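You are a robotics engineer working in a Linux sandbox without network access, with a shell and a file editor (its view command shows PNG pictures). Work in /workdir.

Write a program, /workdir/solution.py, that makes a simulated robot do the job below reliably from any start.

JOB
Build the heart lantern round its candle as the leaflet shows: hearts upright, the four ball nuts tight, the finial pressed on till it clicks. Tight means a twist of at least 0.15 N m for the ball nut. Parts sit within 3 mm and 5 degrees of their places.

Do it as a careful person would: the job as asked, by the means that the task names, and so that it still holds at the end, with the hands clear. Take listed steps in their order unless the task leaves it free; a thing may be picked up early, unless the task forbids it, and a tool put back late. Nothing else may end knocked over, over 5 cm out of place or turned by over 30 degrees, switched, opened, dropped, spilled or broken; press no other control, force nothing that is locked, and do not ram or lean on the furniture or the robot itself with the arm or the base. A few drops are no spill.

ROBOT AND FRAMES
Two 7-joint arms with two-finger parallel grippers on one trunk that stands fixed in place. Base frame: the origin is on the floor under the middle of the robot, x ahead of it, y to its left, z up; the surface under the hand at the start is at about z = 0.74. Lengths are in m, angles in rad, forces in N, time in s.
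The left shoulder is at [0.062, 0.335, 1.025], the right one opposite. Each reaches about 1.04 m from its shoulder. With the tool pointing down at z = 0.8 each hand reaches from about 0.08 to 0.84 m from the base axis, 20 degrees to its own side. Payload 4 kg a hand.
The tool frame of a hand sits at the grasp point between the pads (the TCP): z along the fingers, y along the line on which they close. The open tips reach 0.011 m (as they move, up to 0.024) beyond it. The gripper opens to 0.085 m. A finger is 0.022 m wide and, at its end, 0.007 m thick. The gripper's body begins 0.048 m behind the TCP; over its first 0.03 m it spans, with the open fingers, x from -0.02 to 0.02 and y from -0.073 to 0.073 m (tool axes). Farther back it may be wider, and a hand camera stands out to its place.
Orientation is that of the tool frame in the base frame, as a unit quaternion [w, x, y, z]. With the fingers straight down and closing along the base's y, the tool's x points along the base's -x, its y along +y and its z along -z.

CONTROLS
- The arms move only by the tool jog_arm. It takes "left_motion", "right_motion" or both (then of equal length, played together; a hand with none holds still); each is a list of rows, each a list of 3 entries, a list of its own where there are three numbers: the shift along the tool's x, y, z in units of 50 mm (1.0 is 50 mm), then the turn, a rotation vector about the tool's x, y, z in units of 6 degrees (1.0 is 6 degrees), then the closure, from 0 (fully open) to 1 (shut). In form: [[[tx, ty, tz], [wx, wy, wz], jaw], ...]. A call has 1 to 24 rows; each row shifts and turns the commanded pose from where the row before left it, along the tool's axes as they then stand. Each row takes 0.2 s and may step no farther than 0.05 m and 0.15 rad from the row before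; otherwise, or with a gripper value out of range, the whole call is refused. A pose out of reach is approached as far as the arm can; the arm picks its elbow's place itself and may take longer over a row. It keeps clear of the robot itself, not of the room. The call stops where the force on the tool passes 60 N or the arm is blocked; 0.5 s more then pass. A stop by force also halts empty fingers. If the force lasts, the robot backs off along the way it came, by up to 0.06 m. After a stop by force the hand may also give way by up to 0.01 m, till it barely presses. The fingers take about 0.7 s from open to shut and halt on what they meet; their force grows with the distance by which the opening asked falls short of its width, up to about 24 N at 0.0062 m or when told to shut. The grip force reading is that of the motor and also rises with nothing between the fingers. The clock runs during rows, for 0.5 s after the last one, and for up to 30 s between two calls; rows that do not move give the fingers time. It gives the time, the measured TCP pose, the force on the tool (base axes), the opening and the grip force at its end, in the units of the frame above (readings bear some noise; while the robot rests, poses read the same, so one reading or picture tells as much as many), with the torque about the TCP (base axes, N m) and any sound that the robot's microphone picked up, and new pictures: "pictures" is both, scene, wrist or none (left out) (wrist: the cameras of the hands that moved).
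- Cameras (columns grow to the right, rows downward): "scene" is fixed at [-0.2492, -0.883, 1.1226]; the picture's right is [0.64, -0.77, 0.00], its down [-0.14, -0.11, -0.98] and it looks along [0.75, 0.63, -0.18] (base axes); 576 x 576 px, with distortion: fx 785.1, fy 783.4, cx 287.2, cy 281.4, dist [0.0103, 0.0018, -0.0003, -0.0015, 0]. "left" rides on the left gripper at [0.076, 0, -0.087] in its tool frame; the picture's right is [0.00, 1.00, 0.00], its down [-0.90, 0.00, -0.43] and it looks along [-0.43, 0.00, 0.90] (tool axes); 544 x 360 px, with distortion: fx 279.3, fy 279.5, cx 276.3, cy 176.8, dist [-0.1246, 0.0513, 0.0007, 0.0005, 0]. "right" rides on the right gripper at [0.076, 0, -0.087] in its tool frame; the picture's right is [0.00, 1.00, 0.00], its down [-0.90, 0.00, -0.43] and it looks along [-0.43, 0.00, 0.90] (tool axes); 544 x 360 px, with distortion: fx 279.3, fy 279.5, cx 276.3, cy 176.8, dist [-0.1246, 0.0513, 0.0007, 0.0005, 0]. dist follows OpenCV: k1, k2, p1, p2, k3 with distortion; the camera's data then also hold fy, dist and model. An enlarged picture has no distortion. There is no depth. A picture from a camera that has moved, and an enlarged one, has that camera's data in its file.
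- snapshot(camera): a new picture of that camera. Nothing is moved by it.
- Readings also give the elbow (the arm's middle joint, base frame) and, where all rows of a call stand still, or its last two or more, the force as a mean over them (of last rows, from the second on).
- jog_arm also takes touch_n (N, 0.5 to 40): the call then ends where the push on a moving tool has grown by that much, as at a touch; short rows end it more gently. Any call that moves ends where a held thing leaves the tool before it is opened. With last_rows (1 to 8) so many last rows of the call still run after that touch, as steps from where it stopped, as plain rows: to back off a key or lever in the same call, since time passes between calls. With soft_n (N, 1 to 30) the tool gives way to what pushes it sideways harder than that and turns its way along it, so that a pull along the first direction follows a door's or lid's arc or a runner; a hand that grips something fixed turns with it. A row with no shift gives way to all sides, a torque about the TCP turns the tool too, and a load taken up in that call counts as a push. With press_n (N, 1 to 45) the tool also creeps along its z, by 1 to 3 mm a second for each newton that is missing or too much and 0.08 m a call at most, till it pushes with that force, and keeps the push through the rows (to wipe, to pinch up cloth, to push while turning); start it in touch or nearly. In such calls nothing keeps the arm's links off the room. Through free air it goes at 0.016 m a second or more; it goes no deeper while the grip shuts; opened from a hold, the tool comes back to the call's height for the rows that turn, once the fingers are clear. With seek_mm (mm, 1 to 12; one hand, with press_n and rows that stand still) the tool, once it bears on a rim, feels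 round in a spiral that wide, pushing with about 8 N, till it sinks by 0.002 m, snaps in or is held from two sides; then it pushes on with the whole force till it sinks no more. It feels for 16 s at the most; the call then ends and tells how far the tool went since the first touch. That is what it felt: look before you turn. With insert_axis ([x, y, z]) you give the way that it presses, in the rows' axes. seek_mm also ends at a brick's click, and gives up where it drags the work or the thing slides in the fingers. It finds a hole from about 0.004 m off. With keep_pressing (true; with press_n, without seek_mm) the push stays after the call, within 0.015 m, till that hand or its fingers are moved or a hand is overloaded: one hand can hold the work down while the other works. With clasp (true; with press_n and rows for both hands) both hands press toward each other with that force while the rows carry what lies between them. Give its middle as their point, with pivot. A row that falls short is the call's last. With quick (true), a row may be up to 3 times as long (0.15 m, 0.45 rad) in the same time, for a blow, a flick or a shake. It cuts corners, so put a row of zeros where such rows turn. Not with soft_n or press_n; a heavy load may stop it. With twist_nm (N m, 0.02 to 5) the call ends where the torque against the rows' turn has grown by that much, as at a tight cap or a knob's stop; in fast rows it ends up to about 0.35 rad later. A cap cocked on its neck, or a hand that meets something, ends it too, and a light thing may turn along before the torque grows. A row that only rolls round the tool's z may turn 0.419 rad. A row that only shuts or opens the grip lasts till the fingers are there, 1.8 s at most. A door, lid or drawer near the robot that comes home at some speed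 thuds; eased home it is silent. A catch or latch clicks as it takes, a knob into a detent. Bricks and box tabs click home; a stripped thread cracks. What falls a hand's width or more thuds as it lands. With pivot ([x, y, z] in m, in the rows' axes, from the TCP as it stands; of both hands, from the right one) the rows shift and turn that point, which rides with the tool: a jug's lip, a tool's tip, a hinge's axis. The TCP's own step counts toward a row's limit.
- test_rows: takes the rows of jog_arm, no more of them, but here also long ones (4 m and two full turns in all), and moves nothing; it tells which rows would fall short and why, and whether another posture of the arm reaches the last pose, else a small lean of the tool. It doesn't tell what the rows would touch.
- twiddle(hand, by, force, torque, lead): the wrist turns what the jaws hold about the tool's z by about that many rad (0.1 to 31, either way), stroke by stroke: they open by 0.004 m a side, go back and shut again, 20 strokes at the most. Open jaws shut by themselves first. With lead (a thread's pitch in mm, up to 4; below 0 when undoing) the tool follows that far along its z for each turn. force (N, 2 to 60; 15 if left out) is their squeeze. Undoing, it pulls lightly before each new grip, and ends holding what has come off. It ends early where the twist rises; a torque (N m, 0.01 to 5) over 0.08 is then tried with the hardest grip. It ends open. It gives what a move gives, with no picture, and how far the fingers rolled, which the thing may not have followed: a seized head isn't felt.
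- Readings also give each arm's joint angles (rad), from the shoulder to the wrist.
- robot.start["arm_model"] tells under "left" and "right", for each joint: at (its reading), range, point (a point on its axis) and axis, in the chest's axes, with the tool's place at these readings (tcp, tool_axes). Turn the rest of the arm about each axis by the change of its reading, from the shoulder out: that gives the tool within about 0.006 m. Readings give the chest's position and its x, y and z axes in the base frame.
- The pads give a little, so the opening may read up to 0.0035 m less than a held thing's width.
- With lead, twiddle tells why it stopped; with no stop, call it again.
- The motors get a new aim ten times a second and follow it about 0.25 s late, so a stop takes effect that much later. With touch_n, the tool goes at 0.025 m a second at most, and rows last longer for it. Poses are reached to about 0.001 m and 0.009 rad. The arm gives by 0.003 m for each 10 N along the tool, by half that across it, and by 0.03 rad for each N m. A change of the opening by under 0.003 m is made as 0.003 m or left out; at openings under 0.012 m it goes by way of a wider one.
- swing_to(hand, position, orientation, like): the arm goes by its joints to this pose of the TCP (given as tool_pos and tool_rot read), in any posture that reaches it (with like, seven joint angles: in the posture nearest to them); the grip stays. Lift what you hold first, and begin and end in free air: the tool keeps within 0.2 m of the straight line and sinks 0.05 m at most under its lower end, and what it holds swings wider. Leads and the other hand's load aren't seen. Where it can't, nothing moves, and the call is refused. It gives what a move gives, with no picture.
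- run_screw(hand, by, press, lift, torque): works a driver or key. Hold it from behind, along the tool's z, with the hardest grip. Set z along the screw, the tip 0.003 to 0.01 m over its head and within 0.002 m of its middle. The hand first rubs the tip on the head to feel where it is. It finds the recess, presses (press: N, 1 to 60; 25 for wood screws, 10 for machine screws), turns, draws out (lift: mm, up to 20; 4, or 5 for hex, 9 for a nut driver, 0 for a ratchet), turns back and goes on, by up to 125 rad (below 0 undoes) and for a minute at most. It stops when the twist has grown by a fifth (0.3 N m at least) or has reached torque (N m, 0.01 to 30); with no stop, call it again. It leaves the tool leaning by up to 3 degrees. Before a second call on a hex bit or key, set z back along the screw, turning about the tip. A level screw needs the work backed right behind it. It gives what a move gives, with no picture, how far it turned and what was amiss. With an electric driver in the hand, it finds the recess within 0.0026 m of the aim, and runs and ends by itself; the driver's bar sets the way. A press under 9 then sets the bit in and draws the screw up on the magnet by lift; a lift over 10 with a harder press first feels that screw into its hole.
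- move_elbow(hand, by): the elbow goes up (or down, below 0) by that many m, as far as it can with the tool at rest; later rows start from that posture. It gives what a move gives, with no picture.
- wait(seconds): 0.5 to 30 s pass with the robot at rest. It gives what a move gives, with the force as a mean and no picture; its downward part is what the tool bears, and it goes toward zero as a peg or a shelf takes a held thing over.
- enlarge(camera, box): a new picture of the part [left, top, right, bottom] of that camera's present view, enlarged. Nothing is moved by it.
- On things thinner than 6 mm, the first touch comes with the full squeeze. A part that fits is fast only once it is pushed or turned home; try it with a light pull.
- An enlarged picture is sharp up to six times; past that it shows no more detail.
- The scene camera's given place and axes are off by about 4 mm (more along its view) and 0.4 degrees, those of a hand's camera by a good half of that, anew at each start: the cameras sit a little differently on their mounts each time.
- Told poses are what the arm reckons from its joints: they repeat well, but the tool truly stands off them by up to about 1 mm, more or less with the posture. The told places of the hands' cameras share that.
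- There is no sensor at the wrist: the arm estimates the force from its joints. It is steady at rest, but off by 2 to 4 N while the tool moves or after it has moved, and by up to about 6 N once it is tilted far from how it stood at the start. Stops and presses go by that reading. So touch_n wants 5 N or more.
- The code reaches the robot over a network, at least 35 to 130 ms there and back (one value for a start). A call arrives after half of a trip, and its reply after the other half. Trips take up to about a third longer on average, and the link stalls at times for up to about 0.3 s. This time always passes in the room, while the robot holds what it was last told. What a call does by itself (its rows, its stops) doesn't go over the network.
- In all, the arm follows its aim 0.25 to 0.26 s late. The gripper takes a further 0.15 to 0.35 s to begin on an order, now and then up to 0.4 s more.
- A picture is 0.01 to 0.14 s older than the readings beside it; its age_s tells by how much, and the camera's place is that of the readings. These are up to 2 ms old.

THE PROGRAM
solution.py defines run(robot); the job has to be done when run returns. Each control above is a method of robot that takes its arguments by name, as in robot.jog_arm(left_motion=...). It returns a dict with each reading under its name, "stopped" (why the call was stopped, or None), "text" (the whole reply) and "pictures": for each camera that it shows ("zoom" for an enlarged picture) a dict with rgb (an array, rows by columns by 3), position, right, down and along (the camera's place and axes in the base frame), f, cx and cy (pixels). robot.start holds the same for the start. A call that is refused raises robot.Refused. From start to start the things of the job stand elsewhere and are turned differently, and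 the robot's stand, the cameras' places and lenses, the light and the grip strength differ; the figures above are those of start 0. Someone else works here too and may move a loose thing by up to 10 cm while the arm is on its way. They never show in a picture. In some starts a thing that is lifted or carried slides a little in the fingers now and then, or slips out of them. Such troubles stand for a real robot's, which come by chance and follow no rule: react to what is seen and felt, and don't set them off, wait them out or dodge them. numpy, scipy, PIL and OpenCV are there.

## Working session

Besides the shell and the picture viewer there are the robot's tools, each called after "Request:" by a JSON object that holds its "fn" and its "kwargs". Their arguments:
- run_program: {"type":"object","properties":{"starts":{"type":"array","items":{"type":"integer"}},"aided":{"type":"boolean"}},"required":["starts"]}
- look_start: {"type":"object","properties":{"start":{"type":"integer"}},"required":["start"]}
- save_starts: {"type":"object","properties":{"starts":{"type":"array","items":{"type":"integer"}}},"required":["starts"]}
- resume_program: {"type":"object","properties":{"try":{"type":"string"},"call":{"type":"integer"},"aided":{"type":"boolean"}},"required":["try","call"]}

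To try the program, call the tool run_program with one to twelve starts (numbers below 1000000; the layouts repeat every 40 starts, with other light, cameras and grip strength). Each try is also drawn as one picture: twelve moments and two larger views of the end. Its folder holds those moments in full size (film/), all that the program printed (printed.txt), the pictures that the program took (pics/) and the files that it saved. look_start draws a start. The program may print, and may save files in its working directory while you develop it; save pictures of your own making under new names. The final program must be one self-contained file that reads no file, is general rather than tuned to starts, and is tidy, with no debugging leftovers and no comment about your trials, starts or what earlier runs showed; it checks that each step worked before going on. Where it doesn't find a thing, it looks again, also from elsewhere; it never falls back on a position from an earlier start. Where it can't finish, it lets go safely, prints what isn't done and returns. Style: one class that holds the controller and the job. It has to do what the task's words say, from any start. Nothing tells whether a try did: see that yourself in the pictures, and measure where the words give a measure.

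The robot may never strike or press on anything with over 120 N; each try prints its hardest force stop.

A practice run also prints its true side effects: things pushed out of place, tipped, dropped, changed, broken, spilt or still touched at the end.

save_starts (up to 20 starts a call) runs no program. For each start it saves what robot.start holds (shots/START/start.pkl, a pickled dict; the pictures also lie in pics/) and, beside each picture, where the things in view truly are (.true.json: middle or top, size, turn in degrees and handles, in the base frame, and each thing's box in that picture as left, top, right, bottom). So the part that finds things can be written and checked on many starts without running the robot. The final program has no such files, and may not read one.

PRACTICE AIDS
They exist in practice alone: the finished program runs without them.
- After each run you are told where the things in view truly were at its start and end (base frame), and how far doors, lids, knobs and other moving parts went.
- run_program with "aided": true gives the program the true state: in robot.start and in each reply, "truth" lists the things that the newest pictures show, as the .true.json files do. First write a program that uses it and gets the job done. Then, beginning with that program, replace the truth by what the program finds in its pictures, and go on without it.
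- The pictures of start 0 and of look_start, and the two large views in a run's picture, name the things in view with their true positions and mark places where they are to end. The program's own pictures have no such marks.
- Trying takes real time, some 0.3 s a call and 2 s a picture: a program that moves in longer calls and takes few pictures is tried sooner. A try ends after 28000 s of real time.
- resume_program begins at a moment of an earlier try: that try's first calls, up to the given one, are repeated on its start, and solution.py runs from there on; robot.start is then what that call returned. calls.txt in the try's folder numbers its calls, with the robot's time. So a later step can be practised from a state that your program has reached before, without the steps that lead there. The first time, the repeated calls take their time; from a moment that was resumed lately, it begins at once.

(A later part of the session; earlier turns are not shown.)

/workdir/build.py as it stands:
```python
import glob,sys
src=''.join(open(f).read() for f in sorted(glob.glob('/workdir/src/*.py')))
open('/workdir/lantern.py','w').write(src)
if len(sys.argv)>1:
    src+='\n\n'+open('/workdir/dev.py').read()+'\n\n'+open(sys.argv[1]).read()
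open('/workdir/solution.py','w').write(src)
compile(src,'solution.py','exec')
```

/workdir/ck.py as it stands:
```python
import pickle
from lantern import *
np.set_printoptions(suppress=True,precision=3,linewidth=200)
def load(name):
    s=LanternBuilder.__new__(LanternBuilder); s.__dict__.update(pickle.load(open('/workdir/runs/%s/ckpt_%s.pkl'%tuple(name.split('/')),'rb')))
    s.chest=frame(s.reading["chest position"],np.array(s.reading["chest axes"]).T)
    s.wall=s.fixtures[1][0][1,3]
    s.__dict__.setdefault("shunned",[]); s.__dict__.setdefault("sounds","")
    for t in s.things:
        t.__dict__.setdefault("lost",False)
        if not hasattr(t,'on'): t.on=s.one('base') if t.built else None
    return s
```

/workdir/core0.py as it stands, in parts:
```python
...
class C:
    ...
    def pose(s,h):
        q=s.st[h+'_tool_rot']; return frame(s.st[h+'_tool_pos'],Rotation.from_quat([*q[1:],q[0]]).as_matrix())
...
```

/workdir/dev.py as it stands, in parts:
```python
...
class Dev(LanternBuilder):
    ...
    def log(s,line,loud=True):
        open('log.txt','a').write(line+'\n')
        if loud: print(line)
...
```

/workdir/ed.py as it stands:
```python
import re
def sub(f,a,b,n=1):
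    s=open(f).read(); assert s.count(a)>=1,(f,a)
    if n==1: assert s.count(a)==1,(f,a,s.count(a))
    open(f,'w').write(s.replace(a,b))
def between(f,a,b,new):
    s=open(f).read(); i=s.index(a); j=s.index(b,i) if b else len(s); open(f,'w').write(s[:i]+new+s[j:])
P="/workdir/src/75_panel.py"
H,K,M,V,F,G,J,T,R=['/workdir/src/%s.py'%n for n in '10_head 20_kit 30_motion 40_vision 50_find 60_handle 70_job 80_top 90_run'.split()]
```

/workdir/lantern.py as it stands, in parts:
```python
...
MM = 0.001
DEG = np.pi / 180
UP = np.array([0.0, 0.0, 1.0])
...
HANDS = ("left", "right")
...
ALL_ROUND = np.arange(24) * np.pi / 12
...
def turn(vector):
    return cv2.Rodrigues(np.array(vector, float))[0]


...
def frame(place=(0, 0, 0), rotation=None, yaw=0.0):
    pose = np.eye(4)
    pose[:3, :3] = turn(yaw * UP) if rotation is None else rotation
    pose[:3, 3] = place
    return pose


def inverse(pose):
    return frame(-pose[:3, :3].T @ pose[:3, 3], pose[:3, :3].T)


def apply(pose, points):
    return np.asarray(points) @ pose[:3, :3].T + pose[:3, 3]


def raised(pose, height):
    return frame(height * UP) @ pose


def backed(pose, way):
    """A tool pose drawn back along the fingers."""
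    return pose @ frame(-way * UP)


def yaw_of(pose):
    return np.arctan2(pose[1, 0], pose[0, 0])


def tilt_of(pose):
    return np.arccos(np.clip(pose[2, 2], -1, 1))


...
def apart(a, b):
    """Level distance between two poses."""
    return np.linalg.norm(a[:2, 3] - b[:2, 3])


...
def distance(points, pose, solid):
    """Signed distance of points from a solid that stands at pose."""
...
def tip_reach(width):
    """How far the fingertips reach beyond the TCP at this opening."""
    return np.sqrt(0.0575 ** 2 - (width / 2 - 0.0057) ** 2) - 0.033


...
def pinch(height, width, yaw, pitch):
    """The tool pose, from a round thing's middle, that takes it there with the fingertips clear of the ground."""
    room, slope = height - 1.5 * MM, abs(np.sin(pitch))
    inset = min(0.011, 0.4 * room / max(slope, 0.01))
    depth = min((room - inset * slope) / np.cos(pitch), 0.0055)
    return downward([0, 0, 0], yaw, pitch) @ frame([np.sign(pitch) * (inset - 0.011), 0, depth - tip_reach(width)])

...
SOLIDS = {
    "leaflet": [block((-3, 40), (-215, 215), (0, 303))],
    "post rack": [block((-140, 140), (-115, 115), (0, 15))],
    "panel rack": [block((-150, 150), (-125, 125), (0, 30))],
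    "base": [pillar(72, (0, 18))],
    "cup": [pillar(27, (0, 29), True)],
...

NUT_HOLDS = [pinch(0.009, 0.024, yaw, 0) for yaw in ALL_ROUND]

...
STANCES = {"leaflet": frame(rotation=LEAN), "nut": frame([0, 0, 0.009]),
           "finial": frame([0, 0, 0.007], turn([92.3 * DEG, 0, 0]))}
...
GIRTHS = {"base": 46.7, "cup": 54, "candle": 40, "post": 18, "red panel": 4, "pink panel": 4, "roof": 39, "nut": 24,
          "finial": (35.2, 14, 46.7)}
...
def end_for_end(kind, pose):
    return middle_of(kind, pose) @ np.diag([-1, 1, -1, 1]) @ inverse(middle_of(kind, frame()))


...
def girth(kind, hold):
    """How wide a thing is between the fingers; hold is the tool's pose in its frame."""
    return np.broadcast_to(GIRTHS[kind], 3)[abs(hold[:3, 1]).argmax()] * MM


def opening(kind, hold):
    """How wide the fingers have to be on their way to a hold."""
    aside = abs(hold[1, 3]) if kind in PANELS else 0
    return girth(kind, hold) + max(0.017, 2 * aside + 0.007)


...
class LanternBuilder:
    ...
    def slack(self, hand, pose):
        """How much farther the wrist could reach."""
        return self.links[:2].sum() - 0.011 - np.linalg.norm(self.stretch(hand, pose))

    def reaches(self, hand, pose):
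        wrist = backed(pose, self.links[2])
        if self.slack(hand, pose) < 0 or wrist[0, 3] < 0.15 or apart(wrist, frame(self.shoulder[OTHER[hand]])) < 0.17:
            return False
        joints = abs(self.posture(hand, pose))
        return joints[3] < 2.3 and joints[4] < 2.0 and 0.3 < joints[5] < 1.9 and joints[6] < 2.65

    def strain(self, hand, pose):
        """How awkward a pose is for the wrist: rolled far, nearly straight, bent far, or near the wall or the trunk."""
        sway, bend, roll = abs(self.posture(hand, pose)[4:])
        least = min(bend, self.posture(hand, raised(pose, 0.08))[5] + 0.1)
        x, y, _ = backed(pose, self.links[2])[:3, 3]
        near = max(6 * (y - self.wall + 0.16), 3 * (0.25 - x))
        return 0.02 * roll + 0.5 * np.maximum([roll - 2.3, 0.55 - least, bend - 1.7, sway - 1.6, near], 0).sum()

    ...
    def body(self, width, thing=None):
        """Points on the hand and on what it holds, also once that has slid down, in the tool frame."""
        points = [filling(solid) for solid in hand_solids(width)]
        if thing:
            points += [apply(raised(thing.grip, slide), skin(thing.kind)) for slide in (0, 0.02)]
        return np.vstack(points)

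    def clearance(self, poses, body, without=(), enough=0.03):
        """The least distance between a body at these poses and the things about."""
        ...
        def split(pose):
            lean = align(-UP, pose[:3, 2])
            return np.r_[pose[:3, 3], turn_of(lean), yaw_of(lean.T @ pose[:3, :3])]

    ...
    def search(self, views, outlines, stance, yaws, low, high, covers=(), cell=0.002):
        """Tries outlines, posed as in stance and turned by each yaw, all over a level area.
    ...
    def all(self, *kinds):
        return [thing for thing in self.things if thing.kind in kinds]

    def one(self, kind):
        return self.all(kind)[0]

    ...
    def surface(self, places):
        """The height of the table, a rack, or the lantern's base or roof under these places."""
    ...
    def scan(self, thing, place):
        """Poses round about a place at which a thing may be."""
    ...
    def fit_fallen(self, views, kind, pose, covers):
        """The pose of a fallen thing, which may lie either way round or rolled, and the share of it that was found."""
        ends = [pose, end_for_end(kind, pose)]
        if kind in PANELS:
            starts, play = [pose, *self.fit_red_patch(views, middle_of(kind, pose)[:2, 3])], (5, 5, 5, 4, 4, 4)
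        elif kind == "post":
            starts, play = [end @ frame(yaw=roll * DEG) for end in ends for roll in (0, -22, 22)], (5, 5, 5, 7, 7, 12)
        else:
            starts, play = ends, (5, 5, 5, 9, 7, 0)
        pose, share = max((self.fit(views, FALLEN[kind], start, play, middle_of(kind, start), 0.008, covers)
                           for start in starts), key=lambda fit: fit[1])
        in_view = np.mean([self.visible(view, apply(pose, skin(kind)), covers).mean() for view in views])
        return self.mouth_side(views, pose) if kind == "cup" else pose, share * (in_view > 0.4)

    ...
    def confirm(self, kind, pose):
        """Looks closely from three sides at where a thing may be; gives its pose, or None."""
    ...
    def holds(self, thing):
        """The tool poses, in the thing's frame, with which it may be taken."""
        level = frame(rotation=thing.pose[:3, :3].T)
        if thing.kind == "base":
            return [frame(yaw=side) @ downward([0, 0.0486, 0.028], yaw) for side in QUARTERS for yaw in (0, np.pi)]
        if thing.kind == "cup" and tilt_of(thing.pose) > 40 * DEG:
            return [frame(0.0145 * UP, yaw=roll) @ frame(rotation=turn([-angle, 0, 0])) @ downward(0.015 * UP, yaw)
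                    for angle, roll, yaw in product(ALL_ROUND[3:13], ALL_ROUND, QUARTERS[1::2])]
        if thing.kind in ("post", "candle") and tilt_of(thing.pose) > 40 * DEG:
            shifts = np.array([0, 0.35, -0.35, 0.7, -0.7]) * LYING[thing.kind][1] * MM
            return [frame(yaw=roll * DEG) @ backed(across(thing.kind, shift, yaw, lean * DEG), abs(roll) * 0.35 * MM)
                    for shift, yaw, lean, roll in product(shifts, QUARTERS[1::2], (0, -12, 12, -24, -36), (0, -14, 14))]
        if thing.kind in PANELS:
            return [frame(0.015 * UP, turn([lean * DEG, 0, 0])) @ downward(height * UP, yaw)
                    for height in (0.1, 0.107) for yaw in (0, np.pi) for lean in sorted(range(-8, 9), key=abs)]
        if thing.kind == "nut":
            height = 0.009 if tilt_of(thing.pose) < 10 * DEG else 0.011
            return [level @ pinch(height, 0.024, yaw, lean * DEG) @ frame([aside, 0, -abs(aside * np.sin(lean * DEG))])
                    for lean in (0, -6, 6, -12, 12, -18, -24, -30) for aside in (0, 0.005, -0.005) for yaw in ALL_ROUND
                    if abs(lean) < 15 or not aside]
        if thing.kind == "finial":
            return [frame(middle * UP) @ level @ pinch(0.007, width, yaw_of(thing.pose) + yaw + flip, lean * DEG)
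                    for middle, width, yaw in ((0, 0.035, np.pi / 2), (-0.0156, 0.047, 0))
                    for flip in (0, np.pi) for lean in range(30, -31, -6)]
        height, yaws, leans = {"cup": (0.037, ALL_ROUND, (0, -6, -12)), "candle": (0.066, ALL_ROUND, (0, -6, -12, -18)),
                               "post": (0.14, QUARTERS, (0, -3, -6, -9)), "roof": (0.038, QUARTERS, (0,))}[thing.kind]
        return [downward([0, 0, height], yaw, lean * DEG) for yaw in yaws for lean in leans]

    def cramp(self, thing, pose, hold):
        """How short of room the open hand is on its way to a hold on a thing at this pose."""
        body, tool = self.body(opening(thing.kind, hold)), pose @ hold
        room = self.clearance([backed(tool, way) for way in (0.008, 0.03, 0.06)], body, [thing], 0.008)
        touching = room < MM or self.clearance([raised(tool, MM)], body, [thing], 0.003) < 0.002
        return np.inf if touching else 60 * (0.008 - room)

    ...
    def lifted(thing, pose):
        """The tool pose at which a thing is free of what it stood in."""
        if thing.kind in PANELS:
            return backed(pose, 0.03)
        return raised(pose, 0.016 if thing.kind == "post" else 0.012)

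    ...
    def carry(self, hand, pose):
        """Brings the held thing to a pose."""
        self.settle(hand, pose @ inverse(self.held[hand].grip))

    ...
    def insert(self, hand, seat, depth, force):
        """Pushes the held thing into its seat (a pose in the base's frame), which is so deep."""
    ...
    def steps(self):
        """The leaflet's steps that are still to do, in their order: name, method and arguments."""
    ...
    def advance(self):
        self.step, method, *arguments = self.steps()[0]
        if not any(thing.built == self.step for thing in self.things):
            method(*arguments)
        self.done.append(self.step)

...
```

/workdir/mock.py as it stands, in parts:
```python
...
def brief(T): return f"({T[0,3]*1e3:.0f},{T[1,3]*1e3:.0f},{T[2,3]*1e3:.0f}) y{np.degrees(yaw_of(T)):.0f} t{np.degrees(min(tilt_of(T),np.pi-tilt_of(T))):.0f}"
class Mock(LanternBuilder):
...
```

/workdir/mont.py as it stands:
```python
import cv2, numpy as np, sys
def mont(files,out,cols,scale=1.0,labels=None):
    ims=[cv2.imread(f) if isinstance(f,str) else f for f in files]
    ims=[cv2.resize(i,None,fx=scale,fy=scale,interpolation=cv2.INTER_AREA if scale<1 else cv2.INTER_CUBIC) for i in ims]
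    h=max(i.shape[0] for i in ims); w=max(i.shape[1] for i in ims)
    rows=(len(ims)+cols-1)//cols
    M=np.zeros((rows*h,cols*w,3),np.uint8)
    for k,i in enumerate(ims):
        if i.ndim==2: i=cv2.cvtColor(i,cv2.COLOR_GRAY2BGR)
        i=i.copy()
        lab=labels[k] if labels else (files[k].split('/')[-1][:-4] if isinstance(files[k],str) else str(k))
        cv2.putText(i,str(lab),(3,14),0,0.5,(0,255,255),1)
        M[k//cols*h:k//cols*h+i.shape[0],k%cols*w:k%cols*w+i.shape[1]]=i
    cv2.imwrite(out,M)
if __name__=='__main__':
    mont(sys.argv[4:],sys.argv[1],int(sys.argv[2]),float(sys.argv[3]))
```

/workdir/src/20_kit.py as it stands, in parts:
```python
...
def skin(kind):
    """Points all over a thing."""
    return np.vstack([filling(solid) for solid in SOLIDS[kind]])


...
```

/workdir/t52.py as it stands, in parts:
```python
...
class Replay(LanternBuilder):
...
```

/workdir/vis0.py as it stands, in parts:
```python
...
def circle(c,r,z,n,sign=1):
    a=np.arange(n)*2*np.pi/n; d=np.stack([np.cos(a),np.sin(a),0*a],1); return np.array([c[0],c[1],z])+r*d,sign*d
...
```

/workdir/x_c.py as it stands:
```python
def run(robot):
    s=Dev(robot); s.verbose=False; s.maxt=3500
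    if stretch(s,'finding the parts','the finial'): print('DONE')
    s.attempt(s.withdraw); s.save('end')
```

```bash
cd /workdir && python3 - <<'E'
from ed import *
sub(F,'''        ends = [pose, end_for_end(kind, pose)]
''','''        ends = [end for end in (pose, end_for_end(kind, pose)) if tilt_of(end) < 145 * DEG]
''')
E
python3 build.py x_c.py; cat runs/043_start28/printed.txt | cut -c1-150; ls runs/043_start28/pics/*.png | xargs -n1 basename | tr '\n' ' '; grep -n "TROUBLE\|RECOV" runs/044_start28/log.txt; cat > t53.py <<'E'
import ck,time
from lantern import *
from mock import brief
s=ck.load('044_start28/finding_the_parts')
for t in s.things: print(t.kind,brief(t.pose))
print('wall',s.wall,'front',s.front)
f=s.one('finial'); f.pose=frame([.779,.197,.74],yaw=-105*DEG)@STANCES['finial']
for h in s.holds(f):
    P=f.pose@h; body=s.body(opening('finial',h))
    out=[]
    for t in s.things:
        if t is f: continue
        d=min(distance(apply(backed(P,w),body),t.pose,so).min() for so in SOLIDS[t.kind] for w in (0,.008,.03,.06))
        if d<.004: out.append(f'{t.kind} {d*1e3:.0f}')
    print(brief(P),[s.reaches(x,P) for x in HANDS],'slack %.3f'%s.slack('left',P),out)
E
python3 t53.py
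```

```text
Stopped because there is no room or reach to take the finial. Not done: the finial.
000_left.png 000_right.png 000_scene.png 010_right.png 013_right.png 019_left.png 023_left.png 026_left.png 030_zoom.png 034_zoom.png 037_zoom.png 041_zoom.png 048_zoom.png 052_zoom.png 055_zoom.png 059_zoom.png 067_zoom.png 078_zoom.png 082_zoom.png 085_zoom.png 089_zoom.png 092_zoom.png 095_zoom.png 099_zoom.png 102_zoom.png 106_zoom.png 110_zoom.png 113_zoom.png 117_zoom.png 121_zoom.png 137_zoom.png 153_zoom.png 161_zoom.png 165_zoom.png 174_zoom.png 175_zoom.png 183_zoom.png 192_zoom.png 193_zoom.png 201_zoom.png 210_zoom.png 211_zoom.png 219_zoom.png 227_zoom.png 228_zoom.png 236_zoom.png 245_zoom.png 246_zoom.png 248_zoom.png 255_zoom.png 265_zoom.png 266_zoom.png 276_zoom.png 285_zoom.png 286_zoom.png 287_zoom.png 289_zoom.png 291_right.png 293_zoom.png 302_zoom.png 309_zoom.png 310_zoom.png 311_zoom.png 313_zoom.png 316_right.png 318_zoom.png 327_zoom.png 335_zoom.png 336_zoom.png 337_zoom.png 339_zoom.png 341_right.png 343_zoom.png 352_zoom.png 359_zoom.png 360_zoom.png 361_zoom.png 363_zoom.png 365_right.png 367_right.png 370_zoom.png 377_zoom.png 380_zoom.png 389_zoom.png 398_zoom.png 399_zoom.png 402_zoom.png 407_zoom.png 410_zoom.png 418_zoom.png 419_zoom.png 420_zoom.png 422_left.png 424_left.png 426_zoom.png 442_zoom.png 443_zoom.png 446_zoom.png 450_zoom.png 453_zoom.png 461_zoom.png 462_zoom.png 463_zoom.png 465_left.png 467_zoom.png 482_zoom.png 483_zoom.png 487_zoom.png 491_zoom.png 494_zoom.png 502_zoom.png 503_zoom.png 504_zoom.png 506_left.png 508_zoom.png 522_zoom.png 523_zoom.png 526_zoom.png 530_zoom.png 533_zoom.png 543_zoom.png 546_zoom.png 549_zoom.png 552_zoom.png 555_zoom.png 558_zoom.png 561_zoom.png 575_zoom.png 576_zoom.png 579_zoom.png 584_zoom.png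 589_zoom.png 603_zoom.png 620_zoom.png 621_zoom.png 625_zoom.png 629_zoom.png 632_zoom.png 640_zoom.png 641_zoom.png 642_zoom.png 644_left.png 646_zoom.png 661_zoom.png 667_zoom.png 681_zoom.png 687_zoom.png 701_zoom.png 707_zoom.png 720_zoom.png 726_zoom.png panel rack (589,-332,740) y2 t0
post rack (619,339,740) y5 t0
leaflet (827,-51,740) y10 t31
post (726,260,743) y95 t0
post (721,318,743) y95 t0
post (716,376,743) y95 t0
post (712,434,743) y95 t0
red panel (659,-393,743) y-88 t0
pink panel (654,-266,743) y-88 t0
red panel (709,-263,743) y-88 t0
pink panel (714,-391,743) y-88 t0
roof (527,-332,770) y3 t0
base (647,-11,740) y-15 t0
cup (624,340,755) y0 t0
candle (618,418,755) y0 t0
finial (508,75,747) y180 t88
nut (586,133,749) y0 t0
nut (422,47,749) y0 t0
nut (562,426,764) y0 t0
nut (426,397,749) y0 t0
wall 0.6190000000000004 front 0.39500000000000046
(775,198,767) y165 t30 [np.False_, False] slack 0.148 ['post -8']
(776,198,767) y165 t24 [np.False_, False] slack 0.117 ['post -5']
(777,198,767) y165 t18 [np.False_, False] slack 0.086 ['post -3']
(775,198,767) y165 t12 [np.False_, False] slack 0.056 []
(777,198,766) y165 t6 [np.False_, False] slack 0.022 []
(779,197,765) y165 t0 [False, False] slack -0.012 []
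(781,196,766) y165 t6 [False, False] slack -0.046 []
(783,196,767) y165 t12 [False, False] slack -0.080 ['leaflet -4']
(781,196,767) y165 t18 [False, False] slack -0.109 ['leaflet -11']
(782,196,767) y165 t24 [False, False] slack -0.139 ['leaflet -17']
(783,196,767) y165 t30 [False, False] slack -0.169 ['leaflet -21']
(783,196,767) y-15 t30 [False, False] slack -0.169 ['leaflet -21']
(782,196,767) y-15 t24 [False, False] slack -0.139 ['leaflet -21']
(781,196,767) y-15 t18 [False, False] slack -0.109 ['leaflet -21']
(783,196,767) y-15 t12 [False, False] slack -0.080 ['leaflet -21']
(781,196,766) y-15 t6 [False, False] slack -0.046 ['leaflet -21']
(779,197,765) y-15 t0 [False, False] slack -0.012 ['leaflet -15']
(777,198,766) y-15 t6 [np.True_, False] slack 0.022 ['leaflet -3']
(775,198,767) y-15 t12 [np.True_, False] slack 0.056 []
(777,198,767) y-15 t18 [np.True_, False] slack 0.086 ['post -3']
(776,198,767) y-15 t24 [np.True_, False] slack 0.117 ['post -5']
(775,198,767) y-15 t30 [np.False_, False] slack 0.148 ['post -8']
(795,196,766) y75 t30 [False, False] slack -0.054 ['leaflet 0', 'post 1']
(795,195,766) y75 t24 [False, False] slack -0.046 ['leaflet 0', 'post 1']
(795,195,766) y75 t18 [False, False] slack -0.040 ['leaflet -2', 'post 1']
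(795,196,766) y75 t12 [False, False] slack -0.035 ['leaflet -3', 'post 1']
(795,195,765) y75 t6 [False, False] slack -0.031 ['leaflet -6']
(794,193,764) y75 t0 [False, False] slack -0.028 ['leaflet -12']
(794,191,765) y75 t6 [False, False] slack -0.026 ['leaflet -18']
(793,190,766) y75 t12 [False, False] slack -0.026 ['leaflet -21']
(794,191,766) y75 t18 [False, False] slack -0.026 ['leaflet -21']
(793,191,766) y75 t24 [False, False] slack -0.028 ['leaflet -21']
(793,190,766) y75 t30 [False, False] slack -0.031 ['leaflet -21']
(793,190,766) y-105 t30 [False, False] slack -0.031 ['leaflet -21']
(793,191,766) y-105 t24 [False, False] slack -0.028 ['leaflet -21']
(794,191,766) y-105 t18 [False, False] slack -0.026 ['leaflet -21']
(793,190,766) y-105 t12 [False, False] slack -0.026 ['leaflet -21']
(794,191,765) y-105 t6 [False, False] slack -0.026 ['leaflet -18']
(794,193,764) y-105 t0 [False, False] slack -0.028 ['leaflet -12']
(795,195,765) y-105 t6 [False, False] slack -0.031 ['leaflet -6']
(795,196,766) y-105 t12 [False, False] slack -0.035 ['leaflet -3', 'post 1']
(795,195,766) y-105 t18 [False, False] slack -0.040 ['leaflet -2', 'post 1']
(795,195,766) y-105 t24 [False, False] slack -0.046 ['leaflet 0', 'post 1']
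(795,196,766) y-105 t30 [False, False] slack -0.054 ['leaflet 0', 'post 1']
```

```bash
cd /workdir && P=runs/043_start28/pics; python3 mont.py v/a.png 4 0.75 $P/067_zoom.png $P/078_zoom.png $P/082_zoom.png $P/085_zoom.png $P/089_zoom.png $P/092_zoom.png $P/095_zoom.png $P/099_zoom.png $P/102_zoom.png $P/106_zoom.png $P/110_zoom.png $P/113_zoom.png $P/117_zoom.png $P/121_zoom.png $P/137_zoom.png $P/726_zoom.png; tail -22 runs/043_start28/calls.txt | tr '\n' ';'; for n in 067 078 089 099 102 106 110 113 117 121; do python3 -c "
import json,glob;d=json.load(open('$P/${n}_zoom.json'));print('$n',d['position'],d['along'])"; done
```

```text
656 1813.4 s jog_arm;657 1814.3 s jog_arm;658 1815.7 s jog_arm;659 1815.8 s enlarge;660 1816.8 s jog_arm;661 1818.5 s jog_arm;662 1820.1 s jog_arm;663 1822.7 s jog_arm;664 1824.5 s jog_arm;665 1824.5 s enlarge;666 1825.5 s jog_arm;667 1827.3 s jog_arm;668 1828.7 s jog_arm;669 1842.3 s twiddle;670 1843.5 s jog_arm;671 1844.8 s jog_arm;672 1846.0 s jog_arm;673 1847.3 s jog_arm;674 1850.3 s jog_arm;675 1853.0 s jog_arm;676 1861.7 s jog_arm;677 1865.2 s jog_arm;067 [0.5088, -0.0013, 0.9106] [-0.0038, 0.4327, -0.9015]
078 [0.5061, 0.0885, 1.2208] [0.0037, -0.006, -1.0]
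089 [0.4757, 0.0992, 1.2209] [0.0027, 0.0027, -1.0]
099 [0.6315, 0.0996, 1.2203] [-0.0007, -0.0024, -1.0]
102 [0.5963, 0.2208, 1.2209] [-0.0001, -0.0032, -1.0]
106 [0.6307, 0.3404, 1.2213] [-0.0005, -0.0001, -1.0]
110 [0.7854, 0.1074, 1.0406] [0.0598, 0.3824, -0.922]
113 [0.8515, 0.2013, 1.0509] [-0.2209, -0.0387, -0.9745]
117 [0.7884, 0.2915, 1.0369] [0.0255, -0.4375, -0.8989]
121 [0.6595, 0.1144, 0.9141] [-0.4149, 0.1086, -0.9034]
```

View /workdir/v/a.png

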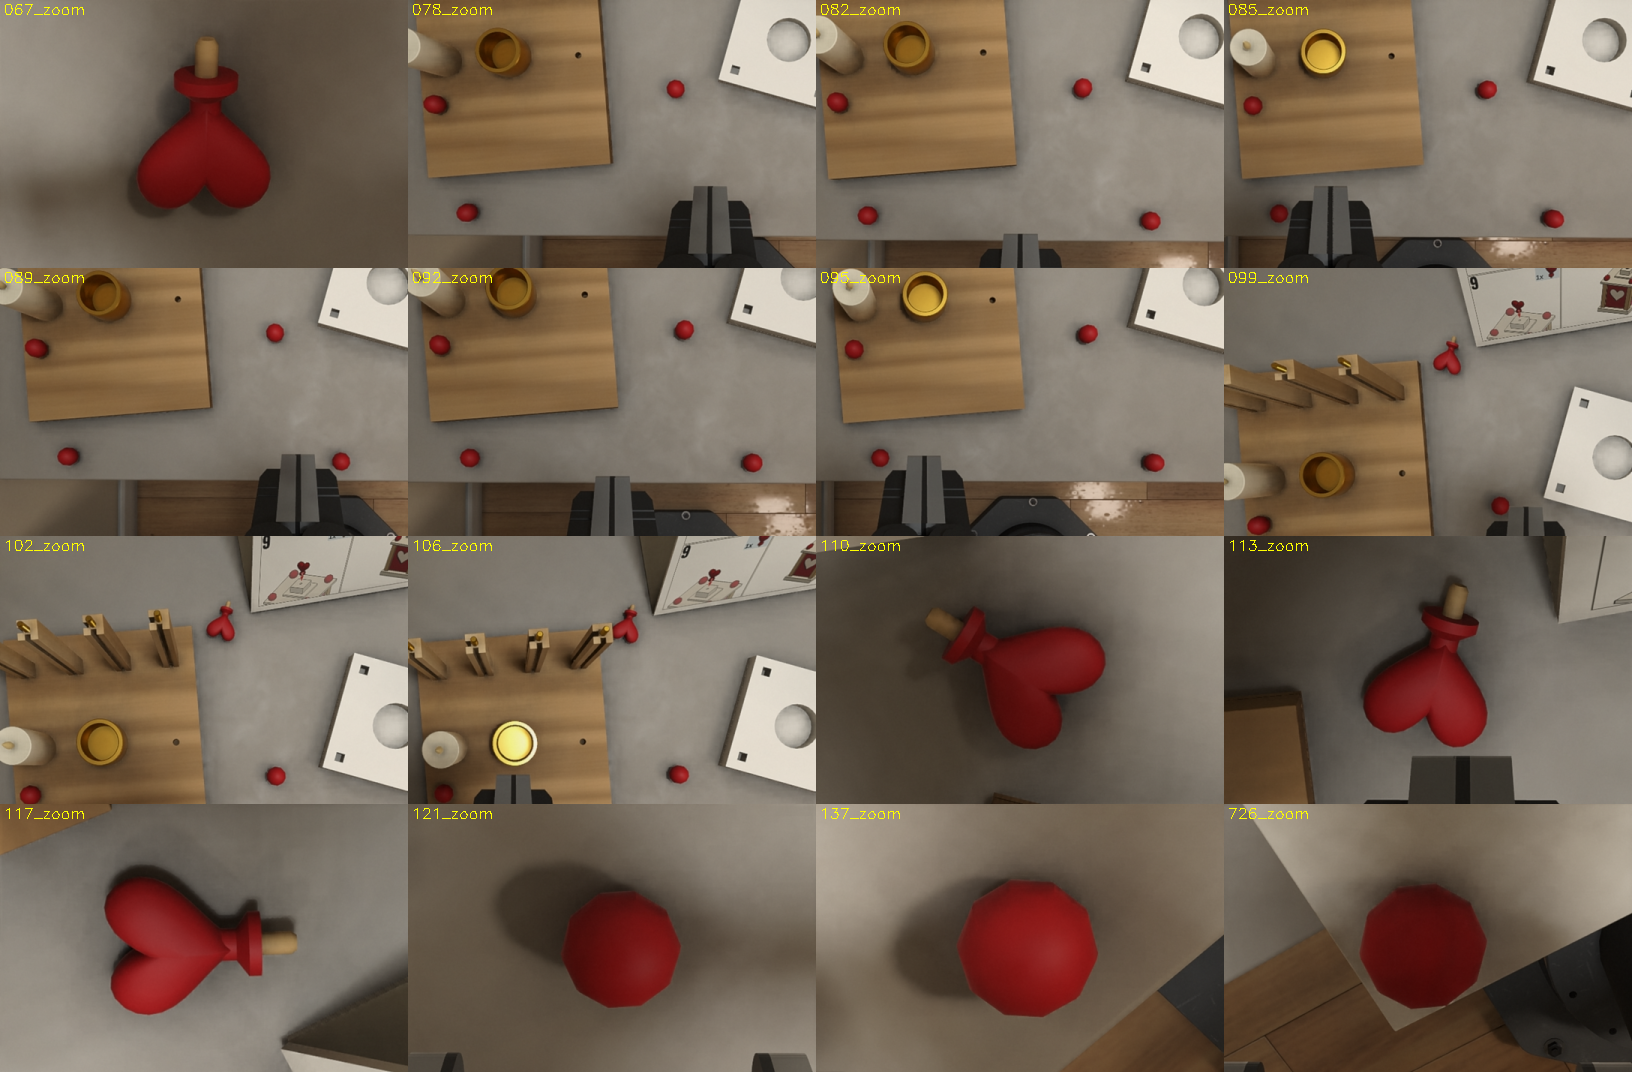

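```bash
cd /workdir && cat > t53.py <<'E'
import time,io,contextlib
from mock import *
s=Mock('044_start28/the_cup'); s.tilts=[]; s.done=list(ck.load('044_start28/the_cup').done)
s.recover=lambda t:None
s.find_grooves=lambda hand,side,seat:(s.carry(hand,s.one('base').pose@seat@frame([0,0,.182])),s.one('base').pose@seat)[1]
f=s.one('finial'); f.pose=frame([.779,.197,.74],yaw=-105*DEG)@STANCES['finial']
while len(s.steps())>1: s.advance()
d={k:v for k,v in s.__dict__.items() if not callable(v)}; pickle.dump(d,open('late28.pkl','wb'))
try: s.advance(); print('ok')
except Trouble as e: traceback.print_exc()
E
time python3 t53.py
```

```text
   meet (525,257,848) y90 t46 (525,240,840) y-0 t46
ok
real	0m4.950s
user	0m5.074s
sys	0m0.072s
```

```bash
cd /workdir && cat > t54.py <<'E'
from t52 import *
import mock,pickle,traceback
s=Replay('044_start28/finding_the_parts','043_start28','left',.0); t=s.one('finial'); t.lost=True
s.queue=[99,102,106]; g=s.scan(t,np.array([.715,.22]))
for p in g:
    s.queue=[110,113,117]; r=s.confirm('finial',p); print('->',None if r is None else (brief(r),np.degrees(yaw_of(r))))
for dx in (-.004,0,.004):
  for dy in (-.004,0,.004):
    for dyaw in (-4,0,4):
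        m=mock.Mock.__new__(mock.Mock); m.__dict__.update(pickle.load(open('late28.pkl','rb'))); m.one('finial').pose=frame(r[:3,3]+[dx,dy,0],turn(dyaw*DEG*UP)@r[:3,:3])
        try: m.advance(); print(dx,dy,dyaw,'ok')
        except Trouble as e: print(dx,dy,dyaw,e,[f.name for f in traceback.extract_tb(e.__traceback__)])
E
time python3 t54.py | grep -v meet
```

```text
  locate 0.88 (762.0,200.0,749.0) t92.3 head 166 roll 0.0
  fit 0.89 (762.5,200.2,747.8) t92.3 head 165 roll 0.0
-> ('(762.5,200.2,747.0) t92.3 head 165 roll 0.0', np.float64(-105.35299480180343))
-0.004 -0.004 -4 there is no room or reach to take the finial ['<module>', 'advance', 'fit_finial', 'hand_over', 'stage', 'shift', 'take', 'grasp']
-0.004 -0.004 0 there is no room or reach to take the finial ['<module>', 'advance', 'fit_finial', 'hand_over', 'stage', 'shift', 'take', 'grasp']
-0.004 -0.004 4 there is no room or reach to take the finial ['<module>', 'advance', 'fit_finial', 'hand_over', 'stage', 'shift', 'take', 'grasp']
-0.004 0 -4 there is no room or reach to take the finial ['<module>', 'advance', 'fit_finial', 'hand_over', 'stage', 'shift', 'take', 'grasp']
-0.004 0 0 there is no room or reach to take the finial ['<module>', 'advance', 'fit_finial', 'hand_over', 'stage', 'shift', 'take', 'grasp']
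-0.004 0 4 there is no room or reach to take the finial ['<module>', 'advance', 'fit_finial', 'hand_over', 'stage', 'shift', 'take', 'grasp']
-0.004 0.004 -4 there is no room or reach to take the finial ['<module>', 'advance', 'fit_finial', 'hand_over', 'stage', 'shift', 'take', 'grasp']
-0.004 0.004 0 there is no room or reach to take the finial ['<module>', 'advance', 'fit_finial', 'hand_over', 'stage', 'shift', 'take', 'grasp']
-0.004 0.004 4 there is no room or reach to take the finial ['<module>', 'advance', 'fit_finial', 'hand_over', 'stage', 'shift', 'take', 'grasp']
0 -0.004 -4 there is no room or reach to take the finial ['<module>', 'advance', 'fit_finial', 'hand_over', 'stage', 'shift', 'take', 'grasp']
0 -0.004 0 there is no room or reach to take the finial ['<module>', 'advance', 'fit_finial', 'hand_over', 'stage', 'shift', 'take', 'grasp']
0 -0.004 4 there is no room or reach to take the finial ['<module>', 'advance', 'fit_finial', 'hand_over', 'stage', 'shift', 'take', 'grasp']
0 0 -4 there is no room or reach to take the finial ['<module>', 'advance', 'fit_finial', 'hand_over', 'stage', 'shift', 'take', 'grasp']
0 0 0 there is no room or reach to take the finial ['<module>', 'advance', 'fit_finial', 'hand_over', 'stage', 'shift', 'take', 'grasp']
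0 0 4 there is no room or reach to take the finial ['<module>', 'advance', 'fit_finial', 'hand_over', 'stage', 'shift', 'take', 'grasp']
0 0.004 -4 there is no room or reach to take the finial ['<module>', 'advance', 'fit_finial', 'hand_over', 'stage', 'shift', 'take', 'grasp']
0 0.004 0 there is no room or reach to take the finial ['<module>', 'advance', 'fit_finial', 'hand_over', 'stage', 'shift', 'take', 'grasp']
0 0.004 4 there is no room or reach to take the finial ['<module>', 'advance', 'fit_finial', 'hand_over', 'stage', 'shift', 'take', 'grasp']
0.004 -0.004 -4 ok
0.004 -0.004 0 ok
0.004 -0.004 4 there is no room or reach to take the finial ['<module>', 'advance', 'fit_finial', 'hand_over', 'stage', 'shift', 'take', 'grasp']
0.004 0 -4 ok
0.004 0 0 there is no room or reach to take the finial ['<module>', 'advance', 'fit_finial', 'hand_over', 'stage', 'shift', 'take', 'grasp']
0.004 0 4 there is no room or reach to take the finial ['<module>', 'advance', 'fit_finial', 'hand_over', 'stage', 'shift', 'take', 'grasp']
0.004 0.004 -4 ok
0.004 0.004 0 there is no room or reach to take the finial ['<module>', 'advance', 'fit_finial', 'hand_over', 'stage', 'shift', 'take', 'grasp']
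0.004 0.004 4 there is no room or reach to take the finial ['<module>', 'advance', 'fit_finial', 'hand_over', 'stage', 'shift', 'take', 'grasp']
real	0m25.735s
user	0m25.847s
sys	0m0.088s
```

```bash
cd /workdir && cat > t55.py <<'E'
"""where has a nut / the finial no hold?"""
import time,sys
from mock import *
kind=sys.argv[1]; N=int(sys.argv[2])
m=Mock.__new__(Mock); m.__dict__.update(pickle.load(open('late28.pkl','rb')))
t=m.all(kind)[0]; t.built=None; t.on=None
rng=np.random.default_rng(0); im=np.full((1300,620,3),255,np.uint8)
px=lambda p:(int((p[0]-.35)*1000),int((.68-p[1])*1000))
for o in m.things:
    if o is not t: cv2.polylines(im,[cv2.convexHull(np.int32([px(p) for p in apply(o.pose,skin(o.kind))]))],True,(0,0,0))
cv2.line(im,px((.35,m.wall)),px((1,m.wall)),(0,0,0))
bad=n=0; t0=time.time()
while n<N:
    p=rng.uniform([m.front+.01,-.3,0],[.88,m.wall-.012,0]); p[2]=m.surface(p)
    t.pose=frame(p,yaw=rng.uniform(0,7))@STANCES[kind]
    if m.clearance([raised(t.pose,.001)],skin(kind),[t])<0 or p[2]>.8 or any(m.surface(q)!=p[2] for q in apply(t.pose,skin(kind))): continue
    n+=1; holds=m.holds(t)
    ok=False
    for h in holds:
        P=t.pose@h
        if any(m.reaches(x,P) and m.reaches(x,m.lifted(t,P)) for x in HANDS) and m.cramp(t,t.pose,h)<np.inf: ok=True; break
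    bad+=not ok; cv2.circle(im,px(p),4,(0,200,0) if ok else (0,0,255),-1)
print(kind,bad/n,time.time()-t0); cv2.imwrite(f'v/{kind}.png',im[:1020])
E
(python3 t55.py nut 900 & python3 t55.py finial 1500; wait); python3 mont.py v/a.png 2 1 v/nut.png v/finial.png
```

```text
finial 0.06466666666666666 52.202110290527344
nut 0.06111111111111111 155.81946063041687
```

View /workdir/v/a.png

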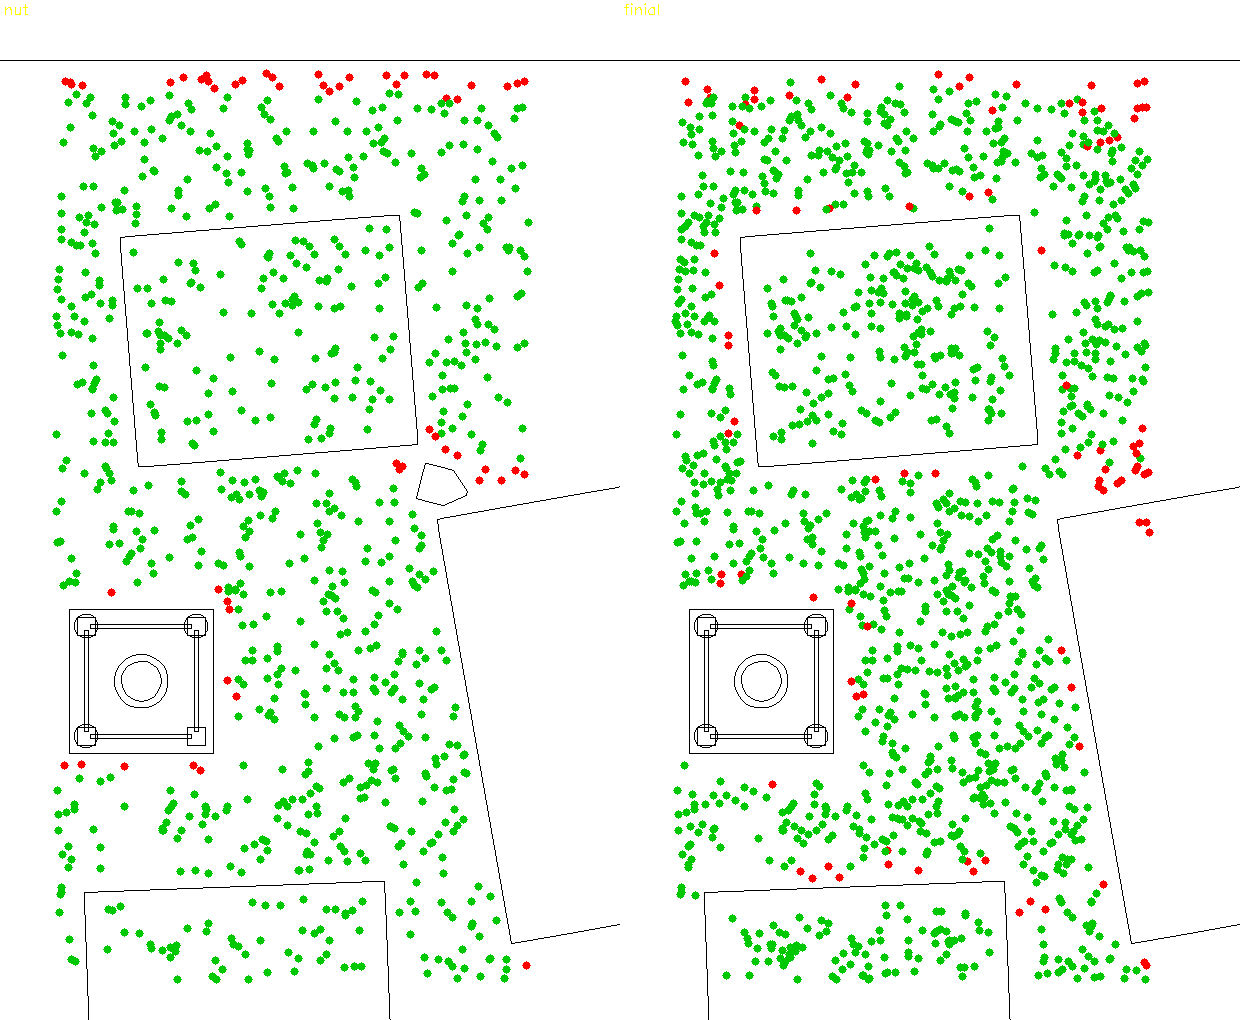

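```bash
cd /workdir && python3 - <<'E'
from ed import *
sub(G,'''                    for lean in (0, -6, 6, -12, 12, -18, -24, -30) for aside in (0, 0.005, -0.005) for yaw in ALL_ROUND
                    if abs(lean) < 15 or not aside]
''','''                    for lean in (0, -6, 6, -12, 12, -18, -24, -30, -40) for aside in (0, 0.005, -0.005)
                    for yaw in ALL_ROUND if abs(lean) < 15 or aside <= 0]
''')
sub(G,'''                    for middle, width, yaw in ((0, 0.035, np.pi / 2), (-0.0156, 0.047, 0))
                    for flip in (0, np.pi) for lean in range(30, -31, -6)]
''','''                    for middle, width, yaw in FINIAL_WAYS for flip in (0, np.pi) for lean in range(30, -43, -6)]
''')
sub(K,'''NUT_HOLDS = [''','''# Ways to pinch the lying finial, across its lobes, from end to end and across its collar: where, how wide, which way.
FINIAL_WAYS = ((0, 0.035, np.pi / 2), (-0.0156, 0.047, 0), (-0.0285, 0.016, np.pi / 2))

NUT_HOLDS = [''')
E
python3 - <<'E'
import os; os.chdir('/workdir'); import sys; sys.path.insert(0,'.')
from lantern import *
np.set_printoptions(suppress=True,precision=1)
for lean in (-18,-30,-40):
  for aside in (0,.005,-.005):
    h=pinch(.009,.024,0,lean*DEG)@frame([aside,0,-abs(aside*np.sin(lean*DEG))]); t=tip_reach(.024)
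    print(lean,aside,apply(h,[[-.011,0,t],[.011,0,t]])[:,::2]*1e3+[0,9], (apply(inverse(h),[0,0,0])-[0,0,t])*1e3, h[:3,2])
E
grep -n "girth\|GIRTHS" src/*.py | cut -c1-170
```

```text
-18 0 [[  7.8   1.5]
 [-13.2   8.3]] [-1.3  0.  -4.7] [-0.3  0.  -1. ]
-18 0.005 [[  3.5   4.5]
 [-17.4  11.3]] [-6.3  0.  -3.2] [-0.3  0.  -1. ]
-18 -0.005 [[13.   1.4]
 [-7.9  8.2]] [ 3.7  0.  -3.2] [-0.3  0.  -1. ]
-30 0 [[  2.6   1.5]
 [-16.5  12.5]] [-5.   0.  -5.2] [-0.5  0.  -0.9]
-30 0.005 [[ -0.5   6.2]
 [-19.5  17.2]] [-10.    0.   -2.7] [-0.5  0.  -0.9]
-30 -0.005 [[  8.2   1.2]
 [-10.9  12.2]] [ 0.   0.  -2.7] [-0.5  0.  -0.9]
-40 0 [[  0.    1.8]
 [-16.8  15.9]] [-6.3  0.  -5.5] [-0.6  0.  -0.8]
-40 0.005 [[ -1.7   7.5]
 [-18.6  21.6]] [-11.3   0.   -2.3] [-0.6  0.  -0.8]
-40 -0.005 [[  5.9   1. ]
 [-10.9  15.2]] [-1.3  0.  -2.3] [-0.6  0.  -0.8]
src/20_kit.py:94:GIRTHS = {"base": 46.7, "cup": 54, "candle": 40, "post": 18, "red panel": 4, "pink panel": 4, "roof": 39, "nut": 24,
src/20_kit.py:153:def girth(kind, hold):
src/20_kit.py:155:    return np.broadcast_to(GIRTHS[kind], 3)[abs(hold[:3, 1]).argmax()] * MM
src/20_kit.py:161:    return girth(kind, hold) + max(0.017, 2 * aside + 0.007)
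src/60_handle.py:54:            merit = (-self.strain(hand, pose) - 2 * (np.pi - tilt_of(pose)) - 30 * girth(thing.kind, hold)
src/60_handle.py:90:            width, spread, before = girth(thing.kind, hold), opening(thing.kind, hold), thing.pose
```

```bash
cd /workdir && python3 - <<'E'
from ed import *
sub(K,'''    return np.broadcast_to(GIRTHS[kind], 3)[abs(hold[:3, 1]).argmax()] * MM
''','''    if kind == "finial" and apply(hold, 0.02 * UP)[2] < -0.021:
        return 0.016
    return np.broadcast_to(GIRTHS[kind], 3)[abs(hold[:3, 1]).argmax()] * MM
''')
E
python3 build.py x_c.py; cat > t56.py <<'E'
import time,sys
from mock import *
import lantern
kind='finial'; N=900
m=Mock.__new__(Mock); m.__dict__.update(pickle.load(open('late28.pkl','rb')))
t=m.all(kind)[0]; t.built=None; t.on=None
rng=np.random.default_rng(0); n=0; res=[]
op=lantern.opening
while n<N:
    p=rng.uniform([m.front+.01,-.3,0],[.84,m.wall-.04,0]); p[2]=m.surface(p)
    t.pose=frame(p,yaw=rng.uniform(0,7))@STANCES[kind]
    if m.clearance([raised(t.pose,.001)],skin(kind),[t])<0 or p[2]>.8 or any(m.surface(q)!=p[2] for q in apply(t.pose,skin(kind))): continue
    n+=1; row=[]
    for extra in (.017,.008):
        lantern.opening=lambda k,h:girth(k,h)+extra
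        for collar in (0,1):
            row.append(any(any(m.reaches(x,t.pose@h) and m.reaches(x,m.lifted(t,t.pose@h)) for x in HANDS) and m.cramp(t,t.pose,h)<np.inf for h in m.holds(t) if collar or girth(kind,h)>.02))
    res.append(row)
print(1-np.mean(res,0))
E
(python3 t55.py nut 900 & python3 t56.py; wait)
```

```text
[0.046 0.026 0.042 0.021]
nut 0.022222222222222223 186.40943789482117
```

```bash
cd /workdir && python3 - <<'E'
from ed import *
sub(G,'''            merit = (-self.strain(hand, pose) - 2 * (np.pi - tilt_of(pose)) - 30 * girth(thing.kind, hold)
                     - 3 * apart(pose, middle))
''','''            merit = (-self.strain(hand, pose) - 2 * (np.pi - tilt_of(pose)) - 3 * apart(pose, middle)
                     - 50 * abs(girth(thing.kind, hold) - 0.035) * (thing.kind == "finial"))
''')
E
python3 build.py x_c.py; python3 - <<'E'
import glob,re
for f in sorted(glob.glob('/workdir/runs/0[234]*/log.txt')):
    L=open(f).read().split('\n')
    for i,l in enumerate(L):
        if 'TROUBLE' in l and 'slipped' in l:
            prev=[x for x in L[:i] if x.startswith('  #')][-1]
            rec=next((x for x in L[i:] if 'RECOVERED' in x),'')
            print(f.split('/')[3],l.split('the ')[1].split(' slipped')[0],l.split('|')[1][-42:],re.search(r'\(.*?\)',prev)[0],rec.split('->')[-1])
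E
```

```text
027_start6 post  carry>settle>travel>follow>check_hold (572.8,151.6,1010.6)  (573.2,149.6,741.2) y157.0 t0.0
028_start15 pink panel  carry>settle>travel>follow>check_hold (513.1,-82.4,1048.1) 
028_start18 post  carry>settle>travel>follow>check_hold (616.7,492.3,990.2)  (617.4,492.1,742.7) y87.9 t0.0
028_start18 red panel  use>park>travel>follow>check_hold (449.7,-385.2,1110.3) 
028_start8 post  carry>settle>travel>follow>check_hold (596.3,83.7,1008.9) 
031_start19 pink panel  carry>settle>travel>follow>check_hold (527.7,-150.1,1028.5) 
031_start44 red panel  carry>settle>travel>follow>check_hold (446.6,-66.9,1048.0) 
031_start46 cup  carry>settle>travel>follow>check_hold (490.1,10.9,906.1)  (492.3,9.3,745.4) y0.0 t0.0
032_start82 finial  carry>settle>travel>follow>check_hold (603.8,-99.3,951.8)  (728.3,-109.7,747.4) y64.8 t87.7
032_start83 post  carry>settle>travel>follow>check_hold (658.3,238.3,1031.5) 
032_start91 pink panel  carry>settle>travel>follow>check_hold (715.6,-302.0,1014.9)  (785.6,-423.0,741.1) y-82.7 t0.0
033_start44 post  carry>settle>travel>follow>check_hold (646.6,163.2,1033.2) 
035_start125 pink panel  carry>settle>travel>follow>check_hold (607.0,-171.2,1004.2)  (595.9,-118.3,751.8) y16.1 t80.7
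035_start139 post  carry>settle>travel>follow>check_hold (594.3,37.7,1028.5)  (625.0,3.5,748.3) y-10.1 t89.9
035_start139 post  carry>settle>travel>follow>check_hold (677.0,270.5,1027.6)  (749.9,141.0,749.6) y153.0 t90.0
037_start160 red panel  carry>settle>travel>follow>check_hold (725.6,-357.5,1005.1) 
037_start170 nut  carry>settle>travel>follow>check_hold (643.6,334.7,976.3)  (639.8,345.8,766.6) y0.0 t0.0
037_start170 nut  carry>settle>travel>follow>check_hold (638.9,328.5,841.7)  (606.1,249.9,766.1) y0.0 t0.0
037_start170 nut  carry>settle>travel>follow>check_hold (653.1,319.8,904.2)  (701.2,291.4,766.6) y0.0 t0.0
037_start170 nut  carry>settle>travel>follow>check_hold (680.6,303.2,901.5) 
037_start175 nut  carry>settle>travel>follow>check_hold (578.9,122.3,977.4)  (651.4,95.4,752.1) y0.0 t0.0
038_start167 cup  carry>settle>travel>follow>check_hold (630.2,360.3,925.8)  (628.2,351.2,755.6) y0.0 t0.0
038_start167 post  carry>settle>travel>follow>check_hold (724.1,448.1,1030.4)  (832.1,421.2,757.2) y88.9 t82.2
038_start209 pink panel  carry>settle>travel>follow>check_hold (527.4,-163.3,1054.5)  (708.8,-309.8,772.1) y82.7 t89.8
038_start209 pink panel  carry>settle>travel>follow>check_hold (642.9,-65.3,865.0)  (605.4,-81.0,751.6) y178.6 t89.9
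038_start215 post  carry>settle>travel>follow>check_hold (582.9,207.2,1030.2)  (571.8,126.8,765.9) y-11.3 t88.7
038_start215 post  carry>settle>travel>follow>check_hold (547.3,350.2,1013.1)  (544.9,352.0,832.5) y147.0 t0.0
041_start212 post  carry>settle>travel>follow>check_hold (482.8,119.1,1030.2)  (784.3,148.3,737.6) y-3.5 t90.0
041_start218 nut  carry>settle>travel>follow>check_hold (455.1,206.3,976.2)  (524.2,243.4,749.0) y0.0 t0.0
```

```bash
cd /workdir && sed -n 222,254p runs/043_start29/calls.txt | tr '\n' ';'; echo; head -3 runs/043_start29/calls.txt; for n in 251 255 259 268 275; do python3 -c "
import json,glob;d=json.load(open('runs/043_start29/pics/${n}_zoom.json'));print('$n',d['position'],d.get('t'))"; done; cat > x_t.py <<'E'
def run(robot):
    r=robot.snapshot(camera='scene')
    print(robot.start['t'],robot.start['right_tool_pos'],robot.start['right_grip_width'],robot.start['left_tool_pos'])
    for x in r['truth']:
        if 'post' in x['name'] or 'base' in x['name']: print(x['name'],x['centre'],x.get('tilt'))
E
cp x_t.py solution.py
```

```text
222 353.8 s jog_arm;223 355.3 s jog_arm;224 356.4 s jog_arm;225 357.8 s jog_arm;226 358.8 s jog_arm;227 360.8 s jog_arm;228 362.0 s jog_arm;229 362.0 s enlarge;230 363.3 s jog_arm;231 365.6 s jog_arm;232 366.8 s jog_arm;233 368.6 s jog_arm;234 370.4 s jog_arm;235 372.8 s jog_arm;236 372.8 s enlarge;237 373.3 s enlarge;238 373.6 s enlarge;239 374.9 s jog_arm;240 378.3 s jog_arm;241 381.2 s jog_arm;242 383.2 s jog_arm;243 383.2 s enlarge;244 386.2 s jog_arm;245 387.4 s jog_arm;246 387.5 s enlarge;247 388.5 s jog_arm;248 391.4 s jog_arm;249 391.5 s enlarge;250 393.8 s jog_arm;251 398.7 s jog_arm;252 398.8 s enlarge;253 399.8 s jog_arm;254 402.8 s jog_arm;
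1 1.2 s jog_arm
2 6.6 s jog_arm
3 7.5 s jog_arm
251 [0.5087, 0.092, 1.1392] None
255 [0.5474, 0.0908, 1.1406] None
259 [0.5472, 0.0925, 1.0803] None
268 [0.6834, -0.0465, 1.0035] None
275 [0.3994, 0.0961, 1.1418] None
```

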